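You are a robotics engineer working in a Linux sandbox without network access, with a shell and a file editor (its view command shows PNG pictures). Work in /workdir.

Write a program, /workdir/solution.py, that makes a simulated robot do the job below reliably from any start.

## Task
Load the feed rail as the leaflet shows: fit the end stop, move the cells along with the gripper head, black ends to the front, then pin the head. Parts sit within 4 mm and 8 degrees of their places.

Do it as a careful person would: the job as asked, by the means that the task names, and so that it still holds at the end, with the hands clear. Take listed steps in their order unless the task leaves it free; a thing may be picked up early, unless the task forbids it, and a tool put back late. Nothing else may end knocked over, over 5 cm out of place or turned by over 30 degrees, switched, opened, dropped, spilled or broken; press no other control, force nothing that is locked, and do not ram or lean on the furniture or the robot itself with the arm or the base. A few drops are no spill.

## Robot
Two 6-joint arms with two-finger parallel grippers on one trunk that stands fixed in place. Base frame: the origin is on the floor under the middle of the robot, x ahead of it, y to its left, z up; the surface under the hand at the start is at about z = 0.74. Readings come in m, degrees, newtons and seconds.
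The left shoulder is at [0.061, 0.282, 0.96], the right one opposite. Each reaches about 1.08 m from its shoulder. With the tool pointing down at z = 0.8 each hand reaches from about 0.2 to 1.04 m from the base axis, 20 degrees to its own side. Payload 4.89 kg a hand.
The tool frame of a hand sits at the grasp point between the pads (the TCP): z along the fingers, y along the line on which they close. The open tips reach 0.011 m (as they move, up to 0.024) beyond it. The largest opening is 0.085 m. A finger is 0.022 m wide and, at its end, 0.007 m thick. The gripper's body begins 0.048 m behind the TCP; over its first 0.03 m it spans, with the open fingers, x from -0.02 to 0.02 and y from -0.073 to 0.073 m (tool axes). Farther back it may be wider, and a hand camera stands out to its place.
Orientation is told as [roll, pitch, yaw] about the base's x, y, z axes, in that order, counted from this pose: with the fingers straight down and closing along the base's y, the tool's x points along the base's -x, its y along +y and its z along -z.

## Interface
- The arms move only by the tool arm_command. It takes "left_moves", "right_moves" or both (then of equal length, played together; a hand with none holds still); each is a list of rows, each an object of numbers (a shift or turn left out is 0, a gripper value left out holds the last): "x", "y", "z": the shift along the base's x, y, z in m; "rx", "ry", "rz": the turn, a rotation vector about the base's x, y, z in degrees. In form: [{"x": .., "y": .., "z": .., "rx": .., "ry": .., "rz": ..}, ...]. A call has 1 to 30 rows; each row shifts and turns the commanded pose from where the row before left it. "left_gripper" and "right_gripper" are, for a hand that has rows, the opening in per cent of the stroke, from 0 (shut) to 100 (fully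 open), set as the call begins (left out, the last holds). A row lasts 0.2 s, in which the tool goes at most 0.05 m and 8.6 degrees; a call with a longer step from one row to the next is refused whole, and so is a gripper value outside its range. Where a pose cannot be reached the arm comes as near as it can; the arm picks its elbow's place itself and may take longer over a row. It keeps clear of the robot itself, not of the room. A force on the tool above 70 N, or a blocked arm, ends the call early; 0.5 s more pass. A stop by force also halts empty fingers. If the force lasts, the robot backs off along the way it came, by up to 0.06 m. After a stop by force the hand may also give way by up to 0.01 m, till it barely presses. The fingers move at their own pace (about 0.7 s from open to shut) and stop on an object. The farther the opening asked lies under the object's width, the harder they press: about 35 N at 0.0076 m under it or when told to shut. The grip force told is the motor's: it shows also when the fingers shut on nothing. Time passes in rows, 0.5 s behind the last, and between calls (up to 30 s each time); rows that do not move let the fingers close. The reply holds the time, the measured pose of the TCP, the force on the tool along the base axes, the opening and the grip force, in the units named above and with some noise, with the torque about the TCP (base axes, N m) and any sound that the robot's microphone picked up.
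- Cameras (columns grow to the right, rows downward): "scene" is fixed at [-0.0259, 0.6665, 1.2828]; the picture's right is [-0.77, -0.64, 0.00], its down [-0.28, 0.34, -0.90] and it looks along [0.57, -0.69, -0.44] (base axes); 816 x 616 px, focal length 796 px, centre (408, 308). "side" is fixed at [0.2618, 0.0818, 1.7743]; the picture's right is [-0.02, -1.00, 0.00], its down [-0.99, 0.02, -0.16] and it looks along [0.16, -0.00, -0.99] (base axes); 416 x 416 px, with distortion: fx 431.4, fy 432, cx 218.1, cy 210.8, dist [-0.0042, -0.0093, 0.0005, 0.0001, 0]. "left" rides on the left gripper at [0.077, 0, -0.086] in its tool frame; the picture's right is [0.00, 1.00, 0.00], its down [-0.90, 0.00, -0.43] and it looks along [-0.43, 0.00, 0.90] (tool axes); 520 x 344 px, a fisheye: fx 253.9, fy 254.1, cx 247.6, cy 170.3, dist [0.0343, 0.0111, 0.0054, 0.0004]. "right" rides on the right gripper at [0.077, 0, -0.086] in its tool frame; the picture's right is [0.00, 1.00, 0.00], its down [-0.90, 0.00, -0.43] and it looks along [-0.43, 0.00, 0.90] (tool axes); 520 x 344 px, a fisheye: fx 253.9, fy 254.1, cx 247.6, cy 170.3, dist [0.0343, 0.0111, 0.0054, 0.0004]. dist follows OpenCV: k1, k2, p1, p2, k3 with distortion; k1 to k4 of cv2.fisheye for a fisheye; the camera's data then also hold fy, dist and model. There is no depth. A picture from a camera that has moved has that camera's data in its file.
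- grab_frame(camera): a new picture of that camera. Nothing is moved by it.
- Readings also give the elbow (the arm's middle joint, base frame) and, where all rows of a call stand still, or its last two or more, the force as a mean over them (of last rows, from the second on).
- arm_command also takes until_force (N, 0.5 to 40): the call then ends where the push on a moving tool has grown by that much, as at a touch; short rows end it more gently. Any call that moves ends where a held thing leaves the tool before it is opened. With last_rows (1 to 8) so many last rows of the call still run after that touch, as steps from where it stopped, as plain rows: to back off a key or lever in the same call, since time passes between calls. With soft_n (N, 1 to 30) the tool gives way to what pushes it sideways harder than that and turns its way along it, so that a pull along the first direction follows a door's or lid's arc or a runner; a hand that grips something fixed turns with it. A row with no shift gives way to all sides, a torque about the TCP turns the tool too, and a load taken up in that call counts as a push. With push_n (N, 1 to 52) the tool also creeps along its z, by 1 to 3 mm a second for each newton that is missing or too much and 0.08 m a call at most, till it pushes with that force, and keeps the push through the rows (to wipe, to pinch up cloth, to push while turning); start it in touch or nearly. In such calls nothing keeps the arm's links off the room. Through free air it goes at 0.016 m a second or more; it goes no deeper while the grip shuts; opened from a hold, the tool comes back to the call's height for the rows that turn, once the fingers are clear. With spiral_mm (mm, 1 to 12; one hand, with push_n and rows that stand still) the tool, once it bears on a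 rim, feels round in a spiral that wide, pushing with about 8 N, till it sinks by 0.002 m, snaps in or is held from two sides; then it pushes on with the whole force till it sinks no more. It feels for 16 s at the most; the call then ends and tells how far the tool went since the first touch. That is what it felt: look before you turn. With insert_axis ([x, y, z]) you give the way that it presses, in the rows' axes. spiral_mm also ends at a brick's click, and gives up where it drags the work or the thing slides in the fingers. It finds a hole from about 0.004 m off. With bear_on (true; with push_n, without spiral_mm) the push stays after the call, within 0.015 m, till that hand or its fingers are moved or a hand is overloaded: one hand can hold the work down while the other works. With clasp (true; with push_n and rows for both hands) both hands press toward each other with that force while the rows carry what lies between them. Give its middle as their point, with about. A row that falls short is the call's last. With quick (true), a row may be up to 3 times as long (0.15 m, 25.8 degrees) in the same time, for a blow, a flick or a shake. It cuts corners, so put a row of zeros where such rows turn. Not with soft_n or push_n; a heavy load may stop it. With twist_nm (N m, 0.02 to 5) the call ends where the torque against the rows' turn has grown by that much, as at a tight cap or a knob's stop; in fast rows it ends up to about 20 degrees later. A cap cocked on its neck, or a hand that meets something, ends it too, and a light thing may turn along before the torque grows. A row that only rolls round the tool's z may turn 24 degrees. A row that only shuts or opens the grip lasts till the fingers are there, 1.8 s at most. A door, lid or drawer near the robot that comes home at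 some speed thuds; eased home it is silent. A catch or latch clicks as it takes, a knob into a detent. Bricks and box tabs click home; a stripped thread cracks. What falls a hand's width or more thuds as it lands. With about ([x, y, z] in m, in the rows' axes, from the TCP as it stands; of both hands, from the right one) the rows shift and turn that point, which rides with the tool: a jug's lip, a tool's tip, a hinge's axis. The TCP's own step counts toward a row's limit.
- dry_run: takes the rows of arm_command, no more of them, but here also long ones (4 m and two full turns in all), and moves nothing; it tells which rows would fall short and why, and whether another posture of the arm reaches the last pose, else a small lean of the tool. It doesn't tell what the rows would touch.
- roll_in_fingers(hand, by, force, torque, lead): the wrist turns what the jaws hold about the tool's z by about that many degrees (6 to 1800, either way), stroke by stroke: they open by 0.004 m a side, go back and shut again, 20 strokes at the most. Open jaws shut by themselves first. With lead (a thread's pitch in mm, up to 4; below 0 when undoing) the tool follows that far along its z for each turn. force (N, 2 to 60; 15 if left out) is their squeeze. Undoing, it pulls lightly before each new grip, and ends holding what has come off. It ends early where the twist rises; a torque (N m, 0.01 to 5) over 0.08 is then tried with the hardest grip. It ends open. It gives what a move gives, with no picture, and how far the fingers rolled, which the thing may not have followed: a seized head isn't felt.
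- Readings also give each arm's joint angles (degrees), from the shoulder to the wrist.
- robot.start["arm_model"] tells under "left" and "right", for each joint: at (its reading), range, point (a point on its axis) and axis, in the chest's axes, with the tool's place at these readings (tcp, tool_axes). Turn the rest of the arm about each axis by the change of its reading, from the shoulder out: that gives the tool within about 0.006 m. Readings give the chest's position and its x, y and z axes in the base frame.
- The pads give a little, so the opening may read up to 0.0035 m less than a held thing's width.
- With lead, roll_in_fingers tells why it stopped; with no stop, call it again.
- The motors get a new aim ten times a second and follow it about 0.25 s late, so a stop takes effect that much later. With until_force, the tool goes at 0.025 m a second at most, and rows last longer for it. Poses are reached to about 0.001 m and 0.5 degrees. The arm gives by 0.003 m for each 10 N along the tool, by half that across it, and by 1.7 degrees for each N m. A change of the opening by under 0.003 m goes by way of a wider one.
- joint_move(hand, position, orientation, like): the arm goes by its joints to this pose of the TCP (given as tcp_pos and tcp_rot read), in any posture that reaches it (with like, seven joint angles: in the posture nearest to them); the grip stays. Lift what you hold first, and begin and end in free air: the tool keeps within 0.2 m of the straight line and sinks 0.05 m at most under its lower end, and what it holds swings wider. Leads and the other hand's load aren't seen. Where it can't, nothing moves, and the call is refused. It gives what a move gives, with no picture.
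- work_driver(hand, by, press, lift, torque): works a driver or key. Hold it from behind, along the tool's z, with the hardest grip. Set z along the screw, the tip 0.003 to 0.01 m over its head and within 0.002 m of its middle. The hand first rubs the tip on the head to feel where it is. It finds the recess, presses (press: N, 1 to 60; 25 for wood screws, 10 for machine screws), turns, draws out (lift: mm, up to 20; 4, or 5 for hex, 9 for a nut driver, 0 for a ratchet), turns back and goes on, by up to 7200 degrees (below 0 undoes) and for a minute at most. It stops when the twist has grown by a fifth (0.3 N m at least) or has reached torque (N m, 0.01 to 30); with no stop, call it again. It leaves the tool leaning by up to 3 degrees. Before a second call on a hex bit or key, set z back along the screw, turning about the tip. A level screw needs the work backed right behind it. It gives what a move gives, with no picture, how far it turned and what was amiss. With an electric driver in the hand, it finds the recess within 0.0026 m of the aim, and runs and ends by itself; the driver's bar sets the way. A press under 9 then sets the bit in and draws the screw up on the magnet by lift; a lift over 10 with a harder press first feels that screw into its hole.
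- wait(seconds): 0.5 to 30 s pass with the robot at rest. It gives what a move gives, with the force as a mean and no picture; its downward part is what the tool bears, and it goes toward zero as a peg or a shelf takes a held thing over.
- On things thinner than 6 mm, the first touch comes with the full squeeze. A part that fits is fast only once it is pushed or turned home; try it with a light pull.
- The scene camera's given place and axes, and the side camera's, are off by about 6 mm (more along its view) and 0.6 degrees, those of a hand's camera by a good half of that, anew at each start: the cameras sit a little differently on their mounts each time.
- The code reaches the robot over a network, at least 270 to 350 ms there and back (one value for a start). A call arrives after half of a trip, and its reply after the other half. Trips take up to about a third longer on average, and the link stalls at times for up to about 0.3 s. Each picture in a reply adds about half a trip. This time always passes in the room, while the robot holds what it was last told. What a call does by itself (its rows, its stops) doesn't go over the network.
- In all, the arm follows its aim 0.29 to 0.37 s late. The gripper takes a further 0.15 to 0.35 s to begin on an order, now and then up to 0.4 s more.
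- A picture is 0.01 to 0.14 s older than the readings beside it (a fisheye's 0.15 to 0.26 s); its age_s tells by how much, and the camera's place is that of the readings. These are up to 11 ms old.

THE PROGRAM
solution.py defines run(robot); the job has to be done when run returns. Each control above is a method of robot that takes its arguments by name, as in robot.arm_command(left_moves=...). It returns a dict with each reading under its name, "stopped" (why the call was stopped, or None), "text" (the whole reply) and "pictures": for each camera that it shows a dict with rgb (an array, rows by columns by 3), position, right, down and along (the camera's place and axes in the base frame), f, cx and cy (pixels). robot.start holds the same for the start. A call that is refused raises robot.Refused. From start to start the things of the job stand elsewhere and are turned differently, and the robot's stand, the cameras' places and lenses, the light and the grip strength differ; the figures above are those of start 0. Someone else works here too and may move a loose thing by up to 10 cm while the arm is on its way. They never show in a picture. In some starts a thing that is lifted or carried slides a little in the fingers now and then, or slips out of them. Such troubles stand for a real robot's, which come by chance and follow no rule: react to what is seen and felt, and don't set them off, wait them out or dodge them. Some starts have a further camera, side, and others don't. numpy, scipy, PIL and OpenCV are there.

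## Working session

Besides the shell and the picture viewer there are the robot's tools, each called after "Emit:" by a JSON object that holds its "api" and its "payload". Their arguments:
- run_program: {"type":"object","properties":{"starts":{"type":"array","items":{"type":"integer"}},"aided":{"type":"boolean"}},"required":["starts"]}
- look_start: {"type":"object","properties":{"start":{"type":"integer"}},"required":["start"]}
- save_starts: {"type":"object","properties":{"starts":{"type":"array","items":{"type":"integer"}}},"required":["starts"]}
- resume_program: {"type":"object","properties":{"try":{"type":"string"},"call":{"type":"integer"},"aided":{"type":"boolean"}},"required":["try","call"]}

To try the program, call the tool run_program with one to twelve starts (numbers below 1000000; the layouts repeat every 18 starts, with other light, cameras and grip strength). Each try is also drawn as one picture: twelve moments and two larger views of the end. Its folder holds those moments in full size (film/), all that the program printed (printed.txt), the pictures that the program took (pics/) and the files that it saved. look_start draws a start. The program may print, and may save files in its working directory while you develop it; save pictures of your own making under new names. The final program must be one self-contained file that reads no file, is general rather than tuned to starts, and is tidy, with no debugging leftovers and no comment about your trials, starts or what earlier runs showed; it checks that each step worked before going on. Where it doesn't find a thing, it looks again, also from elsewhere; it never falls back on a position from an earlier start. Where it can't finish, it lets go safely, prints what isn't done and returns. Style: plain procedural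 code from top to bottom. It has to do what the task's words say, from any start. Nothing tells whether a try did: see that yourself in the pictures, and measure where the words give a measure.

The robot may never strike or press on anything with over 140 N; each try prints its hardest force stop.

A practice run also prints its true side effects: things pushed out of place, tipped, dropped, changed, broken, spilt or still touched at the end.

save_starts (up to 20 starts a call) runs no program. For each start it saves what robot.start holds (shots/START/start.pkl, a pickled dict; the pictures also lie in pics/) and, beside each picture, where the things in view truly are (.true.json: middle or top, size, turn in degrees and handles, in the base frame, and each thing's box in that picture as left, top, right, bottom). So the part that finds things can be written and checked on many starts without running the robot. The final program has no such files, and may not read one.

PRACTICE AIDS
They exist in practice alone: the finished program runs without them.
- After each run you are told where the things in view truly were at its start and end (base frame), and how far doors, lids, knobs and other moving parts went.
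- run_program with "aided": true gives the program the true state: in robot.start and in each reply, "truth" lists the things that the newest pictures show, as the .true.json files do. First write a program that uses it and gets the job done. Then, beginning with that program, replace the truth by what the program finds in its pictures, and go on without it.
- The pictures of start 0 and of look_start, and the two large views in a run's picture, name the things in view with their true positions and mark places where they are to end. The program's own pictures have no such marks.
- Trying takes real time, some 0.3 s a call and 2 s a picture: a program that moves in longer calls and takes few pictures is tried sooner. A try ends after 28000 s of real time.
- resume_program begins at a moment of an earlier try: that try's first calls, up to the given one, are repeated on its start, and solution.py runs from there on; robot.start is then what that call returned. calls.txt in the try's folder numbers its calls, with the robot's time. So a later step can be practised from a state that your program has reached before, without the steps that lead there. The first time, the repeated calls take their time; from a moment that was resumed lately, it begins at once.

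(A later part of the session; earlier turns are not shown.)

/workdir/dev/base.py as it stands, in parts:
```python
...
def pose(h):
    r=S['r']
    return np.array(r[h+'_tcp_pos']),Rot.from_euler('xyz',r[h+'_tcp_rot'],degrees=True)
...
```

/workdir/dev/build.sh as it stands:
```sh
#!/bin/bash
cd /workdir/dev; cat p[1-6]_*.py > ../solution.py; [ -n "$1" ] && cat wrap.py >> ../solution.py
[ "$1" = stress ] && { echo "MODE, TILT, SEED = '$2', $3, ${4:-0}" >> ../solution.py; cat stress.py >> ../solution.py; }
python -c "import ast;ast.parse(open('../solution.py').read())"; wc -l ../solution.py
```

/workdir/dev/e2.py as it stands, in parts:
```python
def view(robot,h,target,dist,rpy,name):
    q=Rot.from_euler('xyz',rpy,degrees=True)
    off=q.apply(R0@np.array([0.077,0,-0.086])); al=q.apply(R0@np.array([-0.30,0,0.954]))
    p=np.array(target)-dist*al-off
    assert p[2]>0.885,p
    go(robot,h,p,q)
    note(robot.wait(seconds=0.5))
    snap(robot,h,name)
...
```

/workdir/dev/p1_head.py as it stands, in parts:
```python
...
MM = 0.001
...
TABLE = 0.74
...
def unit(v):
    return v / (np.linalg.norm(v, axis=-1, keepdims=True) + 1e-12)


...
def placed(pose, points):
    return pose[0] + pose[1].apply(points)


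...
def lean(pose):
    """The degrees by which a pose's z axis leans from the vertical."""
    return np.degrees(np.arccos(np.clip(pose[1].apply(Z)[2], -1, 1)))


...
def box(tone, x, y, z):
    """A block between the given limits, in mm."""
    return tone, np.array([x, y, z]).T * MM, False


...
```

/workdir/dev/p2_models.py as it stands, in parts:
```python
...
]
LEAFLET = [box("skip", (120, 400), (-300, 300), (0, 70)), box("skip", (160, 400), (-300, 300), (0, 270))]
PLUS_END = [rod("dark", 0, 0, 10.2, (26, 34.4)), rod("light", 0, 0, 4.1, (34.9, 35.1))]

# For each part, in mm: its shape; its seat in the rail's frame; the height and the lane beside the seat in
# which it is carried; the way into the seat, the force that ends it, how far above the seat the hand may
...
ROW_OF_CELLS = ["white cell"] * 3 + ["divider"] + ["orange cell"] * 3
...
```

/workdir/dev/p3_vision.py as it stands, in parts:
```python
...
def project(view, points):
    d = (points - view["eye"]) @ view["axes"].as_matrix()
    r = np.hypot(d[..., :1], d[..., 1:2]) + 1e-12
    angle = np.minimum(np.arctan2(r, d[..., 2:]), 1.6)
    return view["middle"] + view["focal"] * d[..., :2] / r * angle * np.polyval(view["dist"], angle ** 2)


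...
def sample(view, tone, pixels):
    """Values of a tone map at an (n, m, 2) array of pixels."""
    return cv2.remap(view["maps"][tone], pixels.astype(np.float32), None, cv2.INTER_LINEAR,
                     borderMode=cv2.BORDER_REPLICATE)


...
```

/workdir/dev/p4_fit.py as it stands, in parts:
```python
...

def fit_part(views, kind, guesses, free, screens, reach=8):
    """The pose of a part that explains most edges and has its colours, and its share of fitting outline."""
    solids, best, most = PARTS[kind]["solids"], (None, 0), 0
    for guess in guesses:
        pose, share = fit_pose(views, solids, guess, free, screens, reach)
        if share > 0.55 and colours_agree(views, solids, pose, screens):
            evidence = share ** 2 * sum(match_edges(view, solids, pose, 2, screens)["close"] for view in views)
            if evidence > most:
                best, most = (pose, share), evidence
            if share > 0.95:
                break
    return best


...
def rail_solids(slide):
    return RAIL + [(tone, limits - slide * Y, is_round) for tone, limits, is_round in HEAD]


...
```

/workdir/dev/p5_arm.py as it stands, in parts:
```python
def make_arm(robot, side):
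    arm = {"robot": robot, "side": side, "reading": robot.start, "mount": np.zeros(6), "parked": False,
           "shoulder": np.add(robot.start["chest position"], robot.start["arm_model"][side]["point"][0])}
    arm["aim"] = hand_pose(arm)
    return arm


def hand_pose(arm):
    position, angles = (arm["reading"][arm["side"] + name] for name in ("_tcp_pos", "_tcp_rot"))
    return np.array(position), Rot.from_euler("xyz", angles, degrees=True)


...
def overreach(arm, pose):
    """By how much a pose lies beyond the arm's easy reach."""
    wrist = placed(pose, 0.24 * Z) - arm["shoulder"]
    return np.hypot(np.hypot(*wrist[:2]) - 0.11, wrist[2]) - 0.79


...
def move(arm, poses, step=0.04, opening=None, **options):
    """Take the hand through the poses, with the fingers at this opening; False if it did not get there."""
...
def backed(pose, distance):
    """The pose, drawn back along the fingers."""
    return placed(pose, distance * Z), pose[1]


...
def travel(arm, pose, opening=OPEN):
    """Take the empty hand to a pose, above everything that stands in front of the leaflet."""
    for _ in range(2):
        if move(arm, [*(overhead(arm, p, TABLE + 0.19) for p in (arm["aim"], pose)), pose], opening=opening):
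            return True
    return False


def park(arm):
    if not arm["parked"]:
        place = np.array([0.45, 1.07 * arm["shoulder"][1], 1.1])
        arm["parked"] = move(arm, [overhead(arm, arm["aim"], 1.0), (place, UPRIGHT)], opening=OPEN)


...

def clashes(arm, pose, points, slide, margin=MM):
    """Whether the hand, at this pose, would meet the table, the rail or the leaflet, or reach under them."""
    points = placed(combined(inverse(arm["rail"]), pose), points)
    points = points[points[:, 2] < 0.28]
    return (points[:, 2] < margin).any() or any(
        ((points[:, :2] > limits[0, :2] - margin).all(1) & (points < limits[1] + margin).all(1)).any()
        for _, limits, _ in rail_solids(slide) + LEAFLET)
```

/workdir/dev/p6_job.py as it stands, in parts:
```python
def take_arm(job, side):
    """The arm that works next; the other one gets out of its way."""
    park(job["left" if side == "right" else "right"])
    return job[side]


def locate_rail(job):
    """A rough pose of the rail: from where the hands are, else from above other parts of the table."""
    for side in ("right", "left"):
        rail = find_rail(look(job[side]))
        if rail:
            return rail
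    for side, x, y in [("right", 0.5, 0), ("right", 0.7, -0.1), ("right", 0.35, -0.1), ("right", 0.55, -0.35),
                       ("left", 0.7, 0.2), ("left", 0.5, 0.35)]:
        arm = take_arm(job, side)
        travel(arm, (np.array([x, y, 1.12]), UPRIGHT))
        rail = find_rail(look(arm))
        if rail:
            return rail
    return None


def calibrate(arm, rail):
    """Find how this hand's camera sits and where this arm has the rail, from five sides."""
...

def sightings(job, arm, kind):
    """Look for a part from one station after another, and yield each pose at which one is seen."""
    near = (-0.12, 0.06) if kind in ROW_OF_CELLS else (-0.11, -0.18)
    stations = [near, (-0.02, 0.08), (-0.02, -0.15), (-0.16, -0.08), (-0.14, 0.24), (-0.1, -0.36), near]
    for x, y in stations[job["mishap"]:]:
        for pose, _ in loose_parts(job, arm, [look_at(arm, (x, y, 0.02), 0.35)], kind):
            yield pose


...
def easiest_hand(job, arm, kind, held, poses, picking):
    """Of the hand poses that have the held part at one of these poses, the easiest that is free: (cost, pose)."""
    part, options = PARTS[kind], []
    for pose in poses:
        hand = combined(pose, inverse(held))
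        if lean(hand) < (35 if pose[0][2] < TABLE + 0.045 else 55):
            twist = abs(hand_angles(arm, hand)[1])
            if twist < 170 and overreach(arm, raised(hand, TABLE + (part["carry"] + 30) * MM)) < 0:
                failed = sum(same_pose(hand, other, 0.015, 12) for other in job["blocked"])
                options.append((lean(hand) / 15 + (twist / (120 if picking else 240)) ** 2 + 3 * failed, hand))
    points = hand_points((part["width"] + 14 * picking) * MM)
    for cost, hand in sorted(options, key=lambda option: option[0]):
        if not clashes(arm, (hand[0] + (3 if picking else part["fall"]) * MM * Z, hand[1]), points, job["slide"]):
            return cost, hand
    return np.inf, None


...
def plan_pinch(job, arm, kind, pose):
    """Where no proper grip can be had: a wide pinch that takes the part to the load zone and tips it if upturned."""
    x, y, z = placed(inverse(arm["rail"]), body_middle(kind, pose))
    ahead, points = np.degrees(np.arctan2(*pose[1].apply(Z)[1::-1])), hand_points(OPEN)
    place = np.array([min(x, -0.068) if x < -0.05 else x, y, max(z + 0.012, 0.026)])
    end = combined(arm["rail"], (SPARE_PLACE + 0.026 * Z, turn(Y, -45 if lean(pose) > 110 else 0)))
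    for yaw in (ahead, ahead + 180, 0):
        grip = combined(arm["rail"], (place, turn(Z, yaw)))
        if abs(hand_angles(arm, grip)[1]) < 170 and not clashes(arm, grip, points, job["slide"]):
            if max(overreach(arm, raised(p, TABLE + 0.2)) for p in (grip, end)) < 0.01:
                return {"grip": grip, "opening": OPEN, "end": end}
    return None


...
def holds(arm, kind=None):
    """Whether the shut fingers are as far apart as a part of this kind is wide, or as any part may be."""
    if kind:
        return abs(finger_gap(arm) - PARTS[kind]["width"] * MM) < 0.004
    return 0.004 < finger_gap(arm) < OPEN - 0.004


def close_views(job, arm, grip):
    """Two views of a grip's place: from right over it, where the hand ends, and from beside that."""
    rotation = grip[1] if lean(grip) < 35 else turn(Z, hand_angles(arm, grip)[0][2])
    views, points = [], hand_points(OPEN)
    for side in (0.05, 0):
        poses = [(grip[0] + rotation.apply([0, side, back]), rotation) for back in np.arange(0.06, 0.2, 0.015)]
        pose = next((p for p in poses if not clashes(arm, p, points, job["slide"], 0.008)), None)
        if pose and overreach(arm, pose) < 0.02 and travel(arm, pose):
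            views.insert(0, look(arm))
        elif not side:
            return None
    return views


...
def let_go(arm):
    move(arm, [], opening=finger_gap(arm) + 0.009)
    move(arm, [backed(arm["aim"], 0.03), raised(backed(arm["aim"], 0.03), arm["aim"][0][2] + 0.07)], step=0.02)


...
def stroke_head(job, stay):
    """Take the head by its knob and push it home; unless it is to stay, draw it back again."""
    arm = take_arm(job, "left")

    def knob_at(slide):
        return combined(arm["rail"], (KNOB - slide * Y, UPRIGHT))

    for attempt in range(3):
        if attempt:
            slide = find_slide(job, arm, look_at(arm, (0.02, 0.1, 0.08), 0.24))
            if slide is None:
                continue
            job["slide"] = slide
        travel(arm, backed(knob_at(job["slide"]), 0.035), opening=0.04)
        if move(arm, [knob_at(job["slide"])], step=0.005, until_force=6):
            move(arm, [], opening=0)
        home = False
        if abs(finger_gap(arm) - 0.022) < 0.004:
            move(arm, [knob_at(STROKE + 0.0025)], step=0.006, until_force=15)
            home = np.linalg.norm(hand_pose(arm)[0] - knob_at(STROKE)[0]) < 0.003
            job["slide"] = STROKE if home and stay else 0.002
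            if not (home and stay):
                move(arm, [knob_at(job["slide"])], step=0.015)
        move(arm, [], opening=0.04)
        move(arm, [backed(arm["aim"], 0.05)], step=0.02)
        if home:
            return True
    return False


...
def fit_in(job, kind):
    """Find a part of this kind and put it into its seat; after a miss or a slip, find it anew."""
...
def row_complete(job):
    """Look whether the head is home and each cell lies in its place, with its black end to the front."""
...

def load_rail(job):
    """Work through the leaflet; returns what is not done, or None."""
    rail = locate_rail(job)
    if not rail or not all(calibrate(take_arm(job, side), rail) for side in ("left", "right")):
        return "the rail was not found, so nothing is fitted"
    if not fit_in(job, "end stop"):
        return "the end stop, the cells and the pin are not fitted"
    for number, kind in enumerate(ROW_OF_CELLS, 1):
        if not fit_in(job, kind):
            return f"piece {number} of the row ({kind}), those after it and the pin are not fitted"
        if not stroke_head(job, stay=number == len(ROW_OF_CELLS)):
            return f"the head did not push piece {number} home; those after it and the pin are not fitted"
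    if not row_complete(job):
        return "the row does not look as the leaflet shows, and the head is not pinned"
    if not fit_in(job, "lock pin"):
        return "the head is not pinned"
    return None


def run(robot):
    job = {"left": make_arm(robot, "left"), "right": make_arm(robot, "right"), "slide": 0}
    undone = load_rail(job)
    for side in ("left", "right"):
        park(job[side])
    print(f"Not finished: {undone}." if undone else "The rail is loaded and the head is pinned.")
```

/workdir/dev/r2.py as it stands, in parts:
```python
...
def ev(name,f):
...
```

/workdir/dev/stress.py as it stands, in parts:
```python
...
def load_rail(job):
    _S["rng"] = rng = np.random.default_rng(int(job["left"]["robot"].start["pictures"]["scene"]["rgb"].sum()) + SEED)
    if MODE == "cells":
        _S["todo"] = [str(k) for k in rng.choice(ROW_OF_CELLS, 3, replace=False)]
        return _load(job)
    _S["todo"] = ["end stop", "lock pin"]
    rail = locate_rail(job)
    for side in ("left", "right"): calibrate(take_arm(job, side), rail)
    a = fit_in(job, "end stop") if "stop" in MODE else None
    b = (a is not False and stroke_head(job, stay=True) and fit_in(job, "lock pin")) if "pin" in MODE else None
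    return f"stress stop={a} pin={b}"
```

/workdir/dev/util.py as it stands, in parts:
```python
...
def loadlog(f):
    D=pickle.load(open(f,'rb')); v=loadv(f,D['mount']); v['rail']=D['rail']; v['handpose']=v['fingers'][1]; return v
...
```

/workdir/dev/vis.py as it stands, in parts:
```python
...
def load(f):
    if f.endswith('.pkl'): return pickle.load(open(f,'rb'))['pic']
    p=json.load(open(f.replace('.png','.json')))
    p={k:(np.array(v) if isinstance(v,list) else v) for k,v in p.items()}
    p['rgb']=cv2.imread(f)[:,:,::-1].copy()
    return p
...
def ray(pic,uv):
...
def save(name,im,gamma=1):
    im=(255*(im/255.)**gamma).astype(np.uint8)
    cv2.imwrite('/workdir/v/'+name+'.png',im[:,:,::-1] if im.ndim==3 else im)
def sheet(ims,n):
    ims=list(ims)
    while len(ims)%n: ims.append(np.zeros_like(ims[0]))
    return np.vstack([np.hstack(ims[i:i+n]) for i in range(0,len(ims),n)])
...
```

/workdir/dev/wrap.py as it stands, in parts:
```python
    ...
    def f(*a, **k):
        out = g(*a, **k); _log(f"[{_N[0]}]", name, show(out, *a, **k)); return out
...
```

```bash
cd /workdir/dev; export OMP_NUM_THREADS=1; cat >> r2.py <<'E'
print()
for lo,hi,th in ((0.4,2,0.04),(0.4,2,0.025),(0.3,3,0.04),(0.5,1.5,0.04)):
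  ev(f's2*close gleam {lo} {hi} {th}',lambda r,w,k:r['s']**2*(r['C']@w)*(1 if 'g' not in r else hi if r['g']>th else lo))
ev('s2*close gleam ramp',lambda r,w,k:r['s']**2*(r['C']@w)*(1 if 'g' not in r else np.interp(r['g'],(0,0.3),(0.4,3))))
ev('s2*close gleam ramp',lambda r,w,k:r['s']**2*(r['C']@w)*(1 if 'g' not in r else np.interp(r['g'],(0,0.15),(0.4,2))))
E
python r2.py | tail -6
```

```text
s2*close gleam 0.4 2 0.04   pin v1 up 0/38 |  pin v1 lie 8/96 |  pin v2 up 0/21 |  pin v2 lie 1/74 | stop v1 up 0/51 | stop v1 lie 1/64 | stop v2 up 0/37 | stop v2 lie 2/49
s2*close gleam 0.4 2 0.025  pin v1 up 0/38 |  pin v1 lie 7/96 |  pin v2 up 0/21 |  pin v2 lie 1/74 | stop v1 up 0/51 | stop v1 lie 1/64 | stop v2 up 0/37 | stop v2 lie 2/49
s2*close gleam 0.3 3 0.04   pin v1 up 0/38 |  pin v1 lie 9/96 |  pin v2 up 0/21 |  pin v2 lie 2/74 | stop v1 up 0/51 | stop v1 lie 1/64 | stop v2 up 0/37 | stop v2 lie 2/49
s2*close gleam 0.5 1.5 0.04  pin v1 up 0/38 |  pin v1 lie 7/96 |  pin v2 up 0/21 |  pin v2 lie 1/74 | stop v1 up 0/51 | stop v1 lie 1/64 | stop v2 up 0/37 | stop v2 lie 2/49
s2*close gleam ramp         pin v1 up 0/38 |  pin v1 lie 7/96 |  pin v2 up 0/21 |  pin v2 lie 2/74 | stop v1 up 0/51 | stop v1 lie 1/64 | stop v2 up 0/37 | stop v2 lie 2/49
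s2*close gleam ramp         pin v1 up 0/38 |  pin v1 lie 7/96 |  pin v2 up 0/21 |  pin v2 lie 1/74 | stop v1 up 0/51 | stop v1 lie 1/64 | stop v2 up 0/37 | stop v2 lie 2/49
```

```bash
cd /workdir/dev; python - <<'E'
import cv2,glob,numpy as np
from vis import save,sheet
fs=sorted(glob.glob('../shots/*/pics/*scene.png'),key=lambda f:int(f.split('/')[2]))[:18]
print(len(fs))
ims=[cv2.resize(cv2.imread(f)[:,:,::-1],(408,308)) for f in fs[::2]]
save('a',sheet(ims,3))
E
```

```text
18
```

View /workdir/v/a.png

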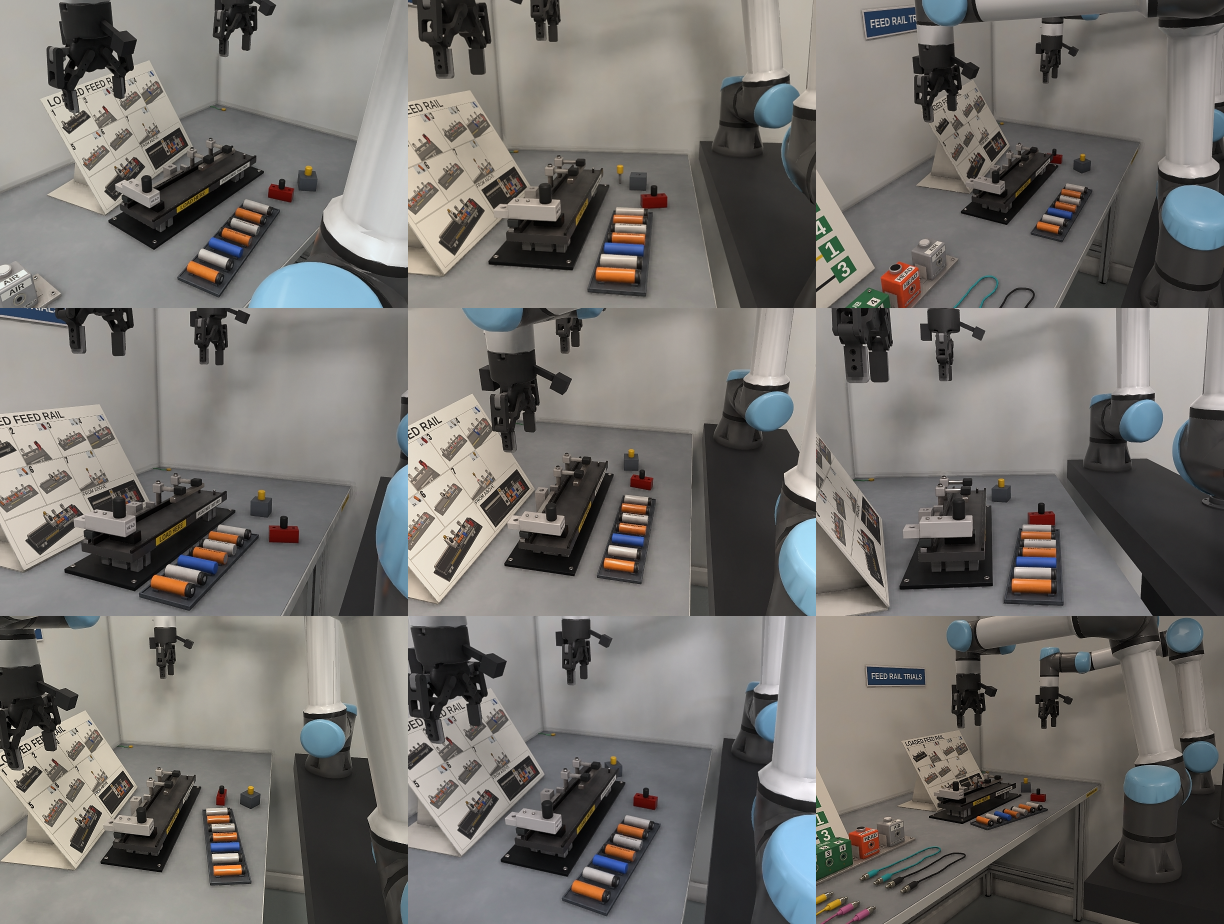

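```bash
cd /workdir/dev; python - <<'E'
import cv2,glob,numpy as np
from vis import *
fs=sorted(glob.glob('../shots/*/pics/*scene.png'),key=lambda f:int(f.split('/')[2]))[:18:2]
P=[(218,108),(690,153),(1138,143),(350,487),(692,433),(1068,474),(262,748),(545,732),(1098,788)]
for i,(f,p) in enumerate(zip(fs,P)):
    pic=load(f); H,W=pic['rgb'].shape[:2]
    uv=((p[0]-408*(i%3))*W/408,(p[1]-308*(i//3))*H/308); d=ray(pic,uv)
    print(f,np.round(pic['position']+d*(0.74-pic['position'][2])/d[2],2))
E
grep -h "elbow" ../runs/016_start0/printed.txt | head -2; cat t10.py | head -40
```

```text
../shots/0/pics/000_scene.png [ 0.9  -0.55  0.74]
../shots/2/pics/000_scene.png [ 0.19 -0.63  0.74]
../shots/4/pics/000_scene.png [ 0.31 -0.64  0.74]
../shots/6/pics/000_scene.png [ 0.24 -0.62  0.74]
../shots/8/pics/000_scene.png [ 0.21 -0.62  0.74]
../shots/10/pics/000_scene.png [ 0.16 -0.59  0.74]
../shots/12/pics/000_scene.png [ 0.3  -0.71  0.74]
../shots/14/pics/000_scene.png [ 0.86 -0.55  0.74]
../shots/16/pics/000_scene.png [ 0.48 -0.5   0.74]
from util import *
import json,time,sys
class R: pass
def setup(s):
    r=R(); r.start=pickle.load(open(f'../shots/{s}/start.pkl','rb'))
    T={(t['name'],tuple(t['centre'])):t for f in glob.glob(f'../shots/{s}/pics/*.true.json') for t in json.load(open(f))['things']}.values()
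    H=[t for t in T if 'head' in t['name']][0]; O=np.array([H['centre'][0]-0.0228,H['centre'][1]-0.182,0.74])
    job={'left':make_arm(r,'left'),'right':make_arm(r,'right'),'slide':0,'blocked':[]}
    for h in('left','right'): job[h]['rail']=(O,UPRIGHT)
    return job,T,O
def sh(job,h,k,p):
    pl=plan_grip(job,job[h],k,p)
    if not pl: return None
    return [np.round(hand_angles(job[h],e)[0]).astype(int).tolist() for e in (pl['grip'],pl['end'])]+([] if 'held' in pl else ['spare'])
if __name__=='__main__':
  for s in range(18):
    job,T,O=setup(s); out=[]; t0=time.time()
    for t in T:
        c=np.array(t['centre'])
        if t['name']=='end stop': job['slide']=0; out.append(('stop',sh(job,'right','end stop',(c,turn(Z,t['yaw']+90)))))
        if t['name']=='lock pin': job['slide']=0.149; out.append(('pin',sh(job,'right','lock pin',(c,UPRIGHT))))
        if 'divider' in t['name']:
            job['slide']=0
            for a in (0,180): out.append(('cell',sh(job,'left','white cell',(c,turn(Z,t['yaw']+90+a)*turn(Y,-90)))))
    print(s,np.round(O[:2],3),sorted(out,key=lambda o:o[0]),round(time.time()-t0,1))
    for h in ('right','left'):
        out=[]
        job['slide']=0.149; out.append(sh(job,h,'lock pin',spare_pose(job[h],'lock pin',(O,turn(Y,90)))))
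        job['slide']=0
        for rot in (turn(X,90),turn(Y,90)): out.append(sh(job,h,'end stop',spare_pose(job[h],'end stop',(O,rot))))
        print('     ',h,out)
```

```bash
cd /workdir/dev; python - <<'E'
import glob,json,numpy as np,pickle
P=[json.load(open(f))['position'] for f in glob.glob('../shots/*/pics/000_scene.json')]
print(np.round(np.sort(np.array(P)[:,0]),2))
E=[]
for f in glob.glob('../runs/01[2-6]*/*.pkl'):
    r=pickle.load(open(f,'rb'))['r']; E.append(r['left_elbow']+r['right_elbow']+r['left_tcp_pos']+r['right_tcp_pos'])
E=np.array(E); print(E.min(0),E.max(0))
E
cat ../shots/0/pics/000_scene.true.json | head -c 600
```

```text
[-0.32 -0.18 -0.12 -0.03  0.03  0.04  0.07  0.08  0.1   0.1   0.13  0.16
  0.18  0.19  0.25  0.26  0.28  0.43]
[-0.0583  0.0963  1.1082 -0.058  -0.4625  1.0866  0.2984 -0.3797  0.8223
  0.2733 -0.5632  0.811 ] [ 0.3848  0.4313  1.3882  0.4169 -0.1661  1.3895  0.8084  0.4531  1.1355
  0.8617  0.2457  1.1344]
{"time_s": 0.0, "things": [{"name": "trial cell", "centre": [0.35, 0.179, 0.756], "size": [0.021, 0.021, 0.07], "yaw": -80.0, "tilt": 90, "foot_top_z": [0.745, 0.766], "box": [396, 497, 468, 542]}, {"name": "trial cell", "centre": [0.371, 0.054, 0.756], "size": [0.021, 0.021, 0.07], "yaw": -80.0, "tilt": 90, "foot_top_z": [0.745, 0.766], "box": [454, 434, 519, 471]}, {"name": "trial cell", "centre": [0.385, -0.028, 0.756], "size": [0.021, 0.021, 0.07], "yaw": -80.0, "tilt": 90, "foot_top_z": [0.745, 0.766], "box": [486, 398, 547, 432]}, {"name": "round lot divider", "centre": [0.357, 0.137, 0.
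```

```bash
cd /workdir/dev; export OMP_NUM_THREADS=1; python - <<'E'
from util import *
L=[]
for f in glob.glob('../runs/01[2-6]*/*.pkl'):
    D=pickle.load(open(f,'rb')); r=D['r']
    if r['right_tcp_pos'][1]<-0.34: L.append((r['right_tcp_pos'][1],f,r['right_tcp_pos'],r['right_elbow'],D['rail'][0].round(3)))
L.sort(key=lambda l:l[0])
for l in L[:12]: print(l[1:])
ims=[]; seen=set()
for l in L:
    run=l[1].split('/')[2]
    if 'sightings' in l[1] and run[4:] not in seen and len(ims)<4:
        seen.add(run[4:]); v=loadlog(l[1])
        a,b=np.mgrid[0.35:-0.35:-0.002,-0.15:-0.85:-0.002]
        P=placed(v['rail'],np.stack([a.ravel(),b.ravel(),0*a.ravel()],1)).reshape(*a.shape,3)
        im=cv2.remap(v['rgb'],project(v,P).astype(np.float32),None,cv2.INTER_LINEAR).copy()
        for y in (0.4,0.5,0.6,0.7): cv2.putText(im,f'|{y}',(int((y-0.15)/0.002)-2,200),0,0.4,(255,0,0))
        ims.append(im); print(l[1])
save('a',sheet(ims,4),0.7)
E
```

```text
Traceback (most recent call last):
  File "<stdin>", line 5, in <module>
TypeError: 'NoneType' object is not subscriptable
```

View /workdir/v/a.png

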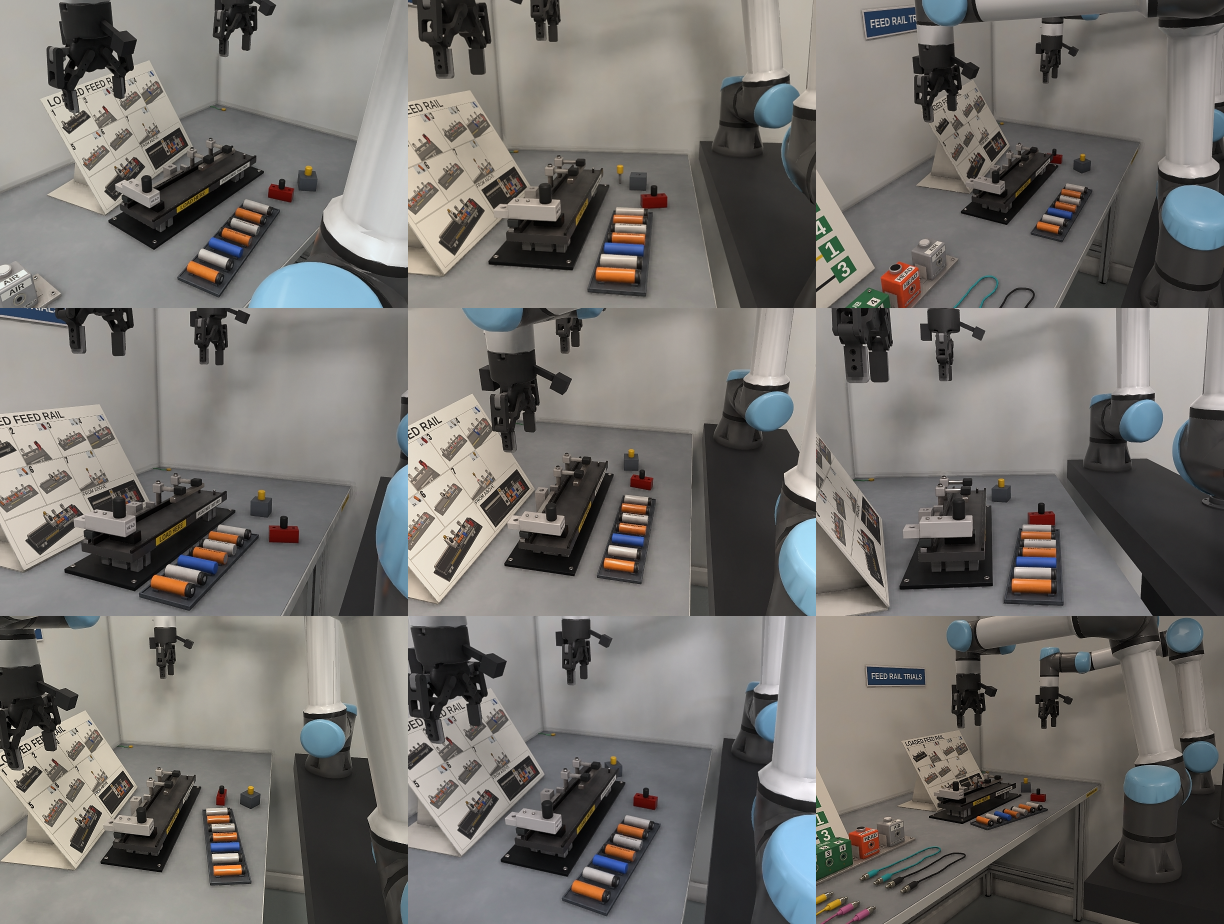

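```bash
cd /workdir/dev; export OMP_NUM_THREADS=1; python - <<'E'
from util import *
L=[]
for f in glob.glob('../runs/01[2-6]*/*.pkl'):
    D=pickle.load(open(f,'rb')); r=D['r']
    if r['right_tcp_pos'][1]<-0.34 and D['rail']: L.append((r['right_tcp_pos'][1],f,r['right_tcp_pos'],r['right_elbow'],D['rail'][0].round(3)))
L.sort(key=lambda l:l[0])
for l in L[:12]: print(l[1:])
ims=[]; seen=set()
for l in L:
    run=l[1].split('/')[2]
    if 'sightings' in l[1] and run[4:] not in seen and len(ims)<4:
        seen.add(run[4:]); v=loadlog(l[1])
        a,b=np.mgrid[0.35:-0.35:-0.002,-0.15:-0.85:-0.002]
        P=placed(v['rail'],np.stack([a.ravel(),b.ravel(),0*a.ravel()],1)).reshape(*a.shape,3)
        im=cv2.remap(v['rgb'],project(v,P).astype(np.float32),None,cv2.INTER_LINEAR).copy()
        for y in (0.4,0.5,0.6,0.7): cv2.putText(im,f'|{y}',(int((y-0.15)/0.002)-2,200),0,0.4,(255,0,0))
        ims.append(im); print(l[1])
save('a',sheet(ims,4),0.7)
E
```

```text
('../runs/014_start12/022_approach.pkl', [0.4446, -0.5632, 0.8269], [0.1046, -0.4464, 1.3836], array([ 0.533, -0.1  ,  0.739]))
('../runs/014_start12/021_approach.pkl', [0.4915, -0.5421, 0.8254], [0.1382, -0.4625, 1.3763], array([ 0.533, -0.1  ,  0.739]))
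('../runs/014_start12/039_sightings.pkl', [0.4489, -0.46, 1.0098], [0.0079, -0.3888, 1.3803], array([ 0.533, -0.1  ,  0.739]))
('../runs/015_start12/035_sightings.pkl', [0.4488, -0.4591, 1.011], [0.0074, -0.3903, 1.379], array([ 0.533, -0.1  ,  0.74 ]))
('../runs/012_start18/067_sightings.pkl', [0.4488, -0.4514, 1.0981], [-0.0482, -0.361, 1.3649], array([0.532, 0.   , 0.74 ]))
('../runs/015_start16/004_calibrate.pkl', [0.4493, -0.4514, 1.0994], [-0.0523, -0.3612, 1.3671], array([0.78 , 0.003, 0.742]))
('../runs/015_start16/002_calibrate.pkl', [0.4494, -0.4513, 1.0994], [-0.0523, -0.3612, 1.3671], array([0.78 , 0.003, 0.742]))
('../runs/014_start16/002_calibrate.pkl', [0.4492, -0.4513, 1.0995], [-0.0523, -0.3612, 1.3671], array([0.78 , 0.003, 0.742]))
('../runs/012_start24/002_calibrate.pkl', [0.4527, -0.4512, 1.1023], [-0.0484, -0.3651, 1.3672], array([ 0.531, -0.047,  0.738]))
('../runs/015_start16/005_calibrate.pkl', [0.4494, -0.4512, 1.0994], [-0.0523, -0.3612, 1.3671], array([0.78 , 0.003, 0.742]))
('../runs/015_start16/003_calibrate.pkl', [0.4494, -0.4512, 1.0994], [-0.0523, -0.3612, 1.3671], array([0.78 , 0.003, 0.742]))
('../runs/015_start16/006_calibrate.pkl', [0.4493, -0.4512, 1.0995], [-0.0523, -0.3612, 1.3671], array([0.78 , 0.003, 0.742]))
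../runs/014_start12/039_sightings.pkl
../runs/012_start18/067_sightings.pkl
../runs/012_start31/045_sightings.pkl
../runs/014_start7/034_sightings.pkl
```

View /workdir/v/a.png

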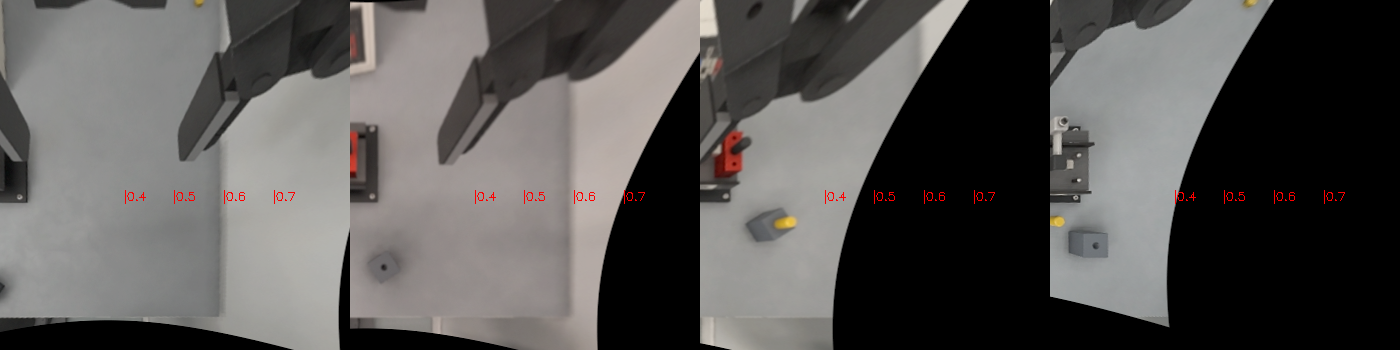

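```bash
cd /workdir/dev; export OMP_NUM_THREADS=1; mkdir -p old/v3 && cp p[1-6]_*.py old/v3/; python - <<'E'
def edit(f,*pairs):
    s=open(f).read()
    for a,b in pairs:
        assert s.count(a)>=1,(f,a)
        s=s.replace(a,b)
    open(f,'w').write(s)
edit('p2_models.py',
('''LEAFLET = [box("skip", (120, 400), (-300, 300), (0, 70)), box("skip", (160, 400), (-300, 300), (0, 270))]
''','''LEAFLET = [box("skip", (120, 400), (-300, 300), (0, 70)), box("skip", (160, 400), (-300, 300), (0, 270))]
WALL = [box("skip", (-600, 400), (-900, -540), (0, 300))]
STOP_AND_ROW = [box("skip", (-30, 30), (-165, -139), (55, 107)), box("skip", (-35, 35), (-139, 11), (55, 78))]
'''))
edit('p4_fit.py',
('''def fit_part(views''','''def shaft_gleams(view, pose):
    """Whether a streak of light runs along the steel shaft of a pin at this pose."""
    axis = placed(pose, np.outer(np.linspace(-21, 2, 12) * MM, Z))
    across = unit(np.cross(axis - view["eye"], pose[1].apply(Z)))
    light = sample(view, "light", project(view, axis[:, None] + across[:, None] * np.arange(-7, 8)[:, None] * MM))
    return np.median(light[:, 2:-2].max(1) - light[:, [0, -1]].max(1)) > 0.03


def fit_part(views'''),
('''            if evidence > most:''','''            if kind == "lock pin" and 45 < lean(pose) < 135:
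                evidence *= 2 if any(shaft_gleams(view, pose) for view in views) else 0.4
            if evidence > most:'''))
edit('p5_arm.py',
('''    """By how much a pose lies beyond the arm's easy reach."""
    wrist = placed(pose, 0.24 * Z) - arm["shoulder"]
    return np.hypot(np.hypot(*wrist[:2]) - 0.11, wrist[2]) - 0.79
''','''    """By how much a pose lies beyond the arm's easy reach, or too near to where the other hand waits."""
    wrist = placed(pose, 0.24 * Z)
    x, y, z = wrist - arm["shoulder"]
    return max(np.hypot(np.hypot(x, y) - 0.11, z) - 0.79, -np.sign(arm["shoulder"][1]) * wrist[1] - 0.28)
'''),
('''def clashes(arm, pose, points, slide, margin=MM):
    """Whether the hand, at this pose, would meet the table, the rail or the leaflet, or reach under them."""''',
'''def clashes(job, arm, pose, points, margin=MM):
    """Whether the hand, at this pose, would meet the table, the rail or what stands around it."""'''),
('''        for _, limits, _ in rail_solids(slide) + LEAFLET)''','''        for _, limits, _ in rail_solids(job["slide"]) + job["obstacles"])'''))
edit('p6_job.py',
('''clashes(arm, (hand[0] + (3 if picking else part["fall"]) * MM * Z, hand[1]), points, job["slide"])''','''clashes(job, arm, (hand[0] + (3 if picking else part["fall"]) * MM * Z, hand[1]), points)'''),
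('''clashes(arm, grip, points, job["slide"])''','''clashes(job, arm, grip, points)'''),
('''clashes(arm, p, points, job["slide"], 0.008)''','''clashes(job, arm, p, points, 0.008)'''),
('''("right", 0.55, -0.35)''','''("right", 0.55, -0.3)'''),
('''    near = (-0.12, 0.06) if kind in ROW_OF_CELLS else (-0.11, -0.18)
    stations = [near, (-0.02, 0.08), (-0.02, -0.15), (-0.16, -0.08), (-0.14, 0.24), (-0.1, -0.36), near]
    for x, y in stations[job["mishap"]:]:
''','''    usual = (-0.12, 0.06) if kind in ROW_OF_CELLS else (-0.11, -0.18)
    others = [(-0.02, 0.08), (-0.02, -0.15), (-0.16, -0.08), (-0.14, 0.24), (-0.1, -0.34)]
    for x, y in [*others, usual] if job["mishap"] else [usual, *others, usual]:
'''),
('''        travel(arm, backed(knob_at(job["slide"]), 0.035), opening=0.04)
        if move(''','''        if not travel(arm, backed(knob_at(job["slide"]), 0.035), opening=0.04):
            continue
        if move('''))
s=open('p6_job.py').read()
s=s[:s.index('def load_rail')]+'''def load_rail(job):
    """Work through the leaflet and strike each part off the list; returns why that ended early, or None."""
    rail = locate_rail(job)
    if not rail or not all(calibrate(take_arm(job, side), rail) for side in ("left", "right")):
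        return "the rail was not found"
    if not fit_in(job, "end stop"):
        return "the end stop could not be set on its pegs"
    job["to fit"].remove("end stop")
    job["obstacles"] += STOP_AND_ROW
    for number, kind in enumerate(ROW_OF_CELLS, 1):
        if not fit_in(job, kind):
            return f"the next {kind} could not be laid into the load zone"
        if not stroke_head(job, stay=number == len(ROW_OF_CELLS)):
            return f"the head did not push the {kind} home"
        job["to fit"].remove(kind)
    if not row_complete(job):
        return "the row does not look as the leaflet shows"
    if not fit_in(job, "lock pin"):
        return "the pin could not be put through the head"
    return None


def release(arm):
    """Lower what the hand still holds until it rests on something, and let go of it."""
    if holds(arm) and arm["reading"][arm["side"] + "_grasp_force"] > 5:
        position, rotation = arm["aim"]
        move(arm, [(np.array([*position[:2], TABLE + 0.026]), rotation)], step=0.004, until_force=3)
        let_go(arm)


def run(robot):
    job = {"left": make_arm(robot, "left"), "right": make_arm(robot, "right"), "slide": 0,
           "obstacles": LEAFLET + WALL, "to fit": ["end stop", *ROW_OF_CELLS, "lock pin"]}
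    try:
        trouble = load_rail(job)
    except robot.Refused as refusal:
        trouble = f"the robot refused a call ({refusal})"
    for side in ("left", "right"):
        job[side]["aim"] = hand_pose(job[side])
        release(job[side])
        park(job[side])
    if trouble:
        print(f"Not finished: {trouble}. Still to be fitted: {', '.join(job['to fit'])}.")
    else:
        print("The rail is loaded and the head is pinned.")
'''
open('p6_job.py','w').write(s)
edit('t10.py',("'blocked':[]}","'blocked':[],'obstacles':LEAFLET+WALL}"),
("job['slide']=0; out.append(('stop'","job['slide']=0; job['obstacles']=LEAFLET+WALL; out.append(('stop'"),
("job['slide']=0.149; out","job['slide']=0.149; job['obstacles']=LEAFLET+WALL+STOP_AND_ROW; out"),
("            job['slide']=0\n            for a","            job['slide']=0; job['obstacles']=LEAFLET+WALL+STOP_AND_ROW\n            for a"),
("        job['slide']=0\n        for rot","        job['slide']=0; job['obstacles']=LEAFLET+WALL\n        for rot"))
edit('stress.py',('''    b = (a is not False''','''    job["obstacles"] += STOP_AND_ROW
    b = (a is not False'''))
E
python t10.py 2>&1 | cut -c1-250
```

```text
0 [0.532 0.   ] [('cell', [[0, 0, 10], [0, 0, 0]]), ('cell', [[0, 0, 10], [0, 0, -180]]), ('pin', [[0, 0, 0], [0, 0, 0]]), ('stop', [[0, 0, 16], [0, 0, 0]])] 1.1
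      right [[[0, -45, 0], [0, 45, 180]], [[0, -45, 0], [0, 45, 90]], [[0, -45, 0], [0, 45, 180]]]
      left [[[0, -45, 0], [0, 45, -180]], [[0, -45, 0], [0, 45, 90]], [[0, -45, 0], [0, 45, -180]]]
1 [0.582 0.   ] [('cell', [[0, 0, -7], [0, 0, 0]]), ('cell', [[0, 0, -7], [0, 0, -180]]), ('pin', [[0, 0, 0], [0, 0, 0]]), ('stop', [[0, 0, -3], [0, 0, 0]])] 1.3
      right [[[0, -45, 0], [0, 45, 180]], [[0, -45, 0], [0, 45, 90]], [[0, -45, 0], [0, 45, 180]]]
      left [[[0, -45, 0], [0, 45, -180]], [[0, -45, 0], [0, 45, 90]], [[0, -45, 0], [0, 45, -180]]]
2 [0.482 0.   ] [('cell', [[0, 0, 0], [0, 0, 0]]), ('cell', [[0, 0, 0], [0, 0, -180]]), ('pin', [[0, 0, 0], [0, 0, 0]]), ('stop', [[0, 0, 16], [0, 0, 0]])] 1.2
      right [[[0, -45, 0], [0, 45, 180]], [[0, -45, 0], [0, 45, 90]], [[0, -45, 0], [0, 45, 180]]]
      left [[[0, -45, 0], [0, 45, -180]], [[0, -45, 0], [0, 45, 90]], [[0, -45, 0], [0, 45, -180]]]
3 [0.482 0.   ] [('cell', [[0, 0, -14], [0, 0, 0]]), ('cell', [[0, 0, -14], [0, 0, -180]]), ('pin', [[0, 0, 0], [0, 0, 0]]), ('stop', [[0, 0, 9], [0, 0, 0]])] 1.5
      right [[[0, -45, 0], [0, 45, 180]], [[0, -45, 0], [0, 45, 90]], [[0, -45, 0], [0, 45, 180]]]
      left [[[0, -45, 0], [0, 45, -180]], [[0, -45, 0], [0, 45, 90]], [[0, -45, 0], [0, 45, -180]]]
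4 [0.582 0.   ] [('cell', [[0, 0, 1], [0, 0, 0]]), ('cell', [[0, 0, 1], [0, 0, -180]]), ('pin', [[0, 0, 0], [0, 0, 0]]), ('stop', [[0, 0, 10], [0, 0, 0]])] 1.7
      right [[[0, -45, 0], [0, 45, 180]], [[0, -45, 0], [0, 45, 90]], [[0, -45, 0], [0, 45, 180]]]
      left [[[0, -45, 0], [0, 45, -180]], [[0, -45, 0], [0, 45, 90]], [[0, -45, 0], [0, 45, -180]]]
5 [ 0.532 -0.05 ] [('cell', [[0, 0, 5], [0, 0, 0]]), ('cell', [[0, 0, 5], [0, 0, -180]]), ('pin', [[0, 0, 0], [0, 0, 0]]), ('stop', [[0, 0, -6], [0, 0, 0]])] 1.2
      right [[[0, -45, 0], [0, 45, 180]], [[0, -45, 0], [0, 45, 90]], [[0, -45, 0], [0, 45, 180]]]
      left [[[0, -45, 0], [0, 45, -180]], [[0, -45, 0], [0, 45, 90]], [[0, -45, 0], [0, 45, -180]]]
6 [ 0.532 -0.05 ] [('cell', [[0, 0, 0], [0, 0, 0]]), ('cell', [[0, 0, 0], [0, 0, -180]]), ('pin', [[0, 0, 0], [0, 0, 0]]), ('stop', [[0, 0, 21], [0, 0, 0]])] 2.1
      right [[[0, -45, 0], [0, 45, 180]], [[0, -45, 0], [0, 45, 90]], [[0, -45, 0], [0, 45, 180]]]
      left [[[0, -45, 0], [0, 45, -180]], [[0, -45, 0], [0, 45, 90]], [[0, -45, 0], [0, 45, -180]]]
7 [0.582 0.   ] [('cell', [[0, 0, -6], [0, 0, 0]]), ('cell', [[0, 0, -6], [0, 0, -180]]), ('pin', [[0, 0, 0], [0, 0, 0]]), ('stop', [[0, 0, 40], [0, 0, 0]])] 2.1
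      right [[[0, -45, 0], [0, 45, 180]], [[0, -45, 0], [0, 45, 90]], [[0, -45, 0], [0, 45, 180]]]
      left [[[0, -45, 0], [0, 45, -180]], [[0, -45, 0], [0, 45, 90]], [[0, -45, 0], [0, 45, -180]]]
8 [0.482 0.   ] [('cell', [[0, 0, 0], [0, 0, 0]]), ('cell', [[0, 0, 0], [0, 0, -180]]), ('pin', [[0, 0, 0], [0, 0, 0]]), ('stop', [[0, 0, -9], [0, 0, 0]])] 1.6
      right [[[0, -45, 0], [0, 45, 180]], [[0, -45, 0], [0, 45, 90]], [[0, -45, 0], [0, 45, 180]]]
      left [[[0, -45, 0], [0, 45, -180]], [[0, -45, 0], [0, 45, 90]], [[0, -45, 0], [0, 45, -180]]]
9 [0.532 0.   ] [('cell', [[0, 0, 5], [0, 0, 0]]), ('cell', [[0, 0, 5], [0, 0, -180]]), ('pin', [[0, 0, 0], [0, 0, 0]]), ('stop', [[0, 0, 67], [0, 0, 0]])] 2.2
      right [[[0, -45, 0], [0, 45, 180]], [[0, -45, 0], [0, 45, 90]], [[0, -45, 0], [0, 45, 180]]]
      left [[[0, -45, 0], [0, 45, -180]], [[0, -45, 0], [0, 45, 90]], [[0, -45, 0], [0, 45, -180]]]
10 [0.482 0.   ] [('cell', [[0, 0, -8], [0, 0, 0]]), ('cell', [[0, 0, -8], [0, 0, -180]]), ('pin', [[0, 0, 0], [0, 0, 0]]), ('stop', [[0, 0, 6], [0, 0, 0]])] 2.2
      right [[[0, -45, 0], [0, 45, 180]], [[0, -45, 0], [0, 45, 90]], [[0, -45, 0], [0, 45, 180]]]
      left [[[0, -45, 0], [0, 45, -180]], [[0, -45, 0], [0, 45, 90]], [[0, -45, 0], [0, 45, -180]]]
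11 [0.582 0.   ] [('cell', [[0, 0, -4], [0, 0, 0]]), ('cell', [[0, 0, -4], [0, 0, -180]]), ('pin', [[0, 0, 0], [0, 0, 0]]), ('stop', [[0, 0, 14], [0, 0, 0]])] 1.3
      right [[[0, -45, 0], [0, 45, 180]], [[0, -45, 0], [0, 45, 90]], [[0, -45, 0], [0, 45, 180]]]
      left [[[0, -45, 0], [0, 45, -180]], [[0, -45, 0], [0, 45, 90]], [[0, -45, 0], [0, 45, -180]]]
12 [ 0.532 -0.1  ] [('cell', [[0, 0, 15], [0, 0, 0]]), ('cell', [[0, 0, 15], [0, 0, -180]]), ('pin', [[0, 0, 0], [0, 0, 0]]), ('stop', [[0, 0, 91], [0, 0, 0]])] 1.1
      right [[[0, -45, 0], [0, 45, 180]], [[0, -45, 0], [0, 45, 90]], [[0, 45, 180], [0, -45, 0]]]
      left [[[0, -45, 0], [0, 45, -180]], [[0, -45, 0], [0, 45, 90]], [[0, -45, 0], [0, 45, -180]]]
13 [0.532 0.   ] [('cell', [[0, 0, 5], [0, 0, 0]]), ('cell', [[0, 0, 5], [0, 0, -180]]), ('pin', [[0, 0, 0], [0, 0, 0]]), ('stop', [[0, 0, -21], [0, 0, 0]])] 2.1
      right [[[0, -45, 0], [0, 45, 180]], [[0, -45, 0], [0, 45, 90]], [[0, -45, 0], [0, 45, 180]]]
      left [[[0, -45, 0], [0, 45, -180]], [[0, -45, 0], [0, 45, 90]], [[0, -45, 0], [0, 45, -180]]]
14 [0.482 0.   ] [('cell', [[0, 0, -7], [0, 0, 0]]), ('cell', [[0, 0, -7], [0, 0, -180]]), ('pin', [[0, 0, 0], [0, 0, 0]]), ('stop', [[0, 0, -4], [0, 0, 0]])] 2.2
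      right [[[0, -45, 0], [0, 45, 180]], [[0, -45, 0], [0, 45, 90]], [[0, -45, 0], [0, 45, 180]]]
      left [[[0, -45, 0], [0, 45, -180]], [[0, -45, 0], [0, 45, 90]], [[0, -45, 0], [0, 45, -180]]]
15 [ 0.532 -0.05 ] [('cell', [[0, 0, -18], [0, 0, 0]]), ('cell', [[0, 0, -18], [0, 0, -180]]), ('pin', [[0, 0, 0], [0, 0, 0]]), ('stop', [[0, 0, -18], [0, 0, 0]])] 1.5
      right [[[0, -45, 0], [0, 45, 180]], [[0, -45, 0], [0, 45, 90]], [[0, -45, 0], [0, 45, 180]]]
      left [[[0, -45, 0], [0, 45, -180]], [[0, -45, 0], [0, 45, 90]], [[0, -45, 0], [0, 45, -180]]]
16 [0.782 0.   ] [('cell', [[0, 0, -15], [0, 0, 0]]), ('cell', [[0, 0, -15], [0, 0, -180]]), ('pin', [[0, -15, 0], [0, -15, 0]]), ('stop', [[0, 0, 10], [0, 0, 0]])] 1.1
      right [[[0, -45, 0], [0, 45, 180]], [[0, -45, 0], [0, 45, 90]], [[0, 45, 180], [0, -45, 0]]]
      left [[[0, -45, 0], [0, 45, -180]], [[0, -45, 0], [0, 45, 90]], [[0, -45, 0], [0, 45, -180]]]
17 [0.582 0.   ] [('cell', [[0, 0, 6], [0, 0, 0]]), ('cell', [[0, 0, 6], [0, 0, -180]]), ('pin', [[0, 0, 0], [0, 0, 0]]), ('stop', [[0, 0, -24], [0, 0, 0]])] 1.6
      right [[[0, -45, 0], [0, 45, 180]], [[0, -45, 0], [0, 45, 90]], [[0, -45, 0], [0, 45, 180]]]
      left [[[0, -45, 0], [0, 45, -180]], [[0, -45, 0], [0, 45, 90]], [[0, -45, 0], [0, 45, -180]]]
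```

```bash
cd /workdir/dev; ./build.sh stress cells 15 1
```

```text
1101 ../solution.py
```

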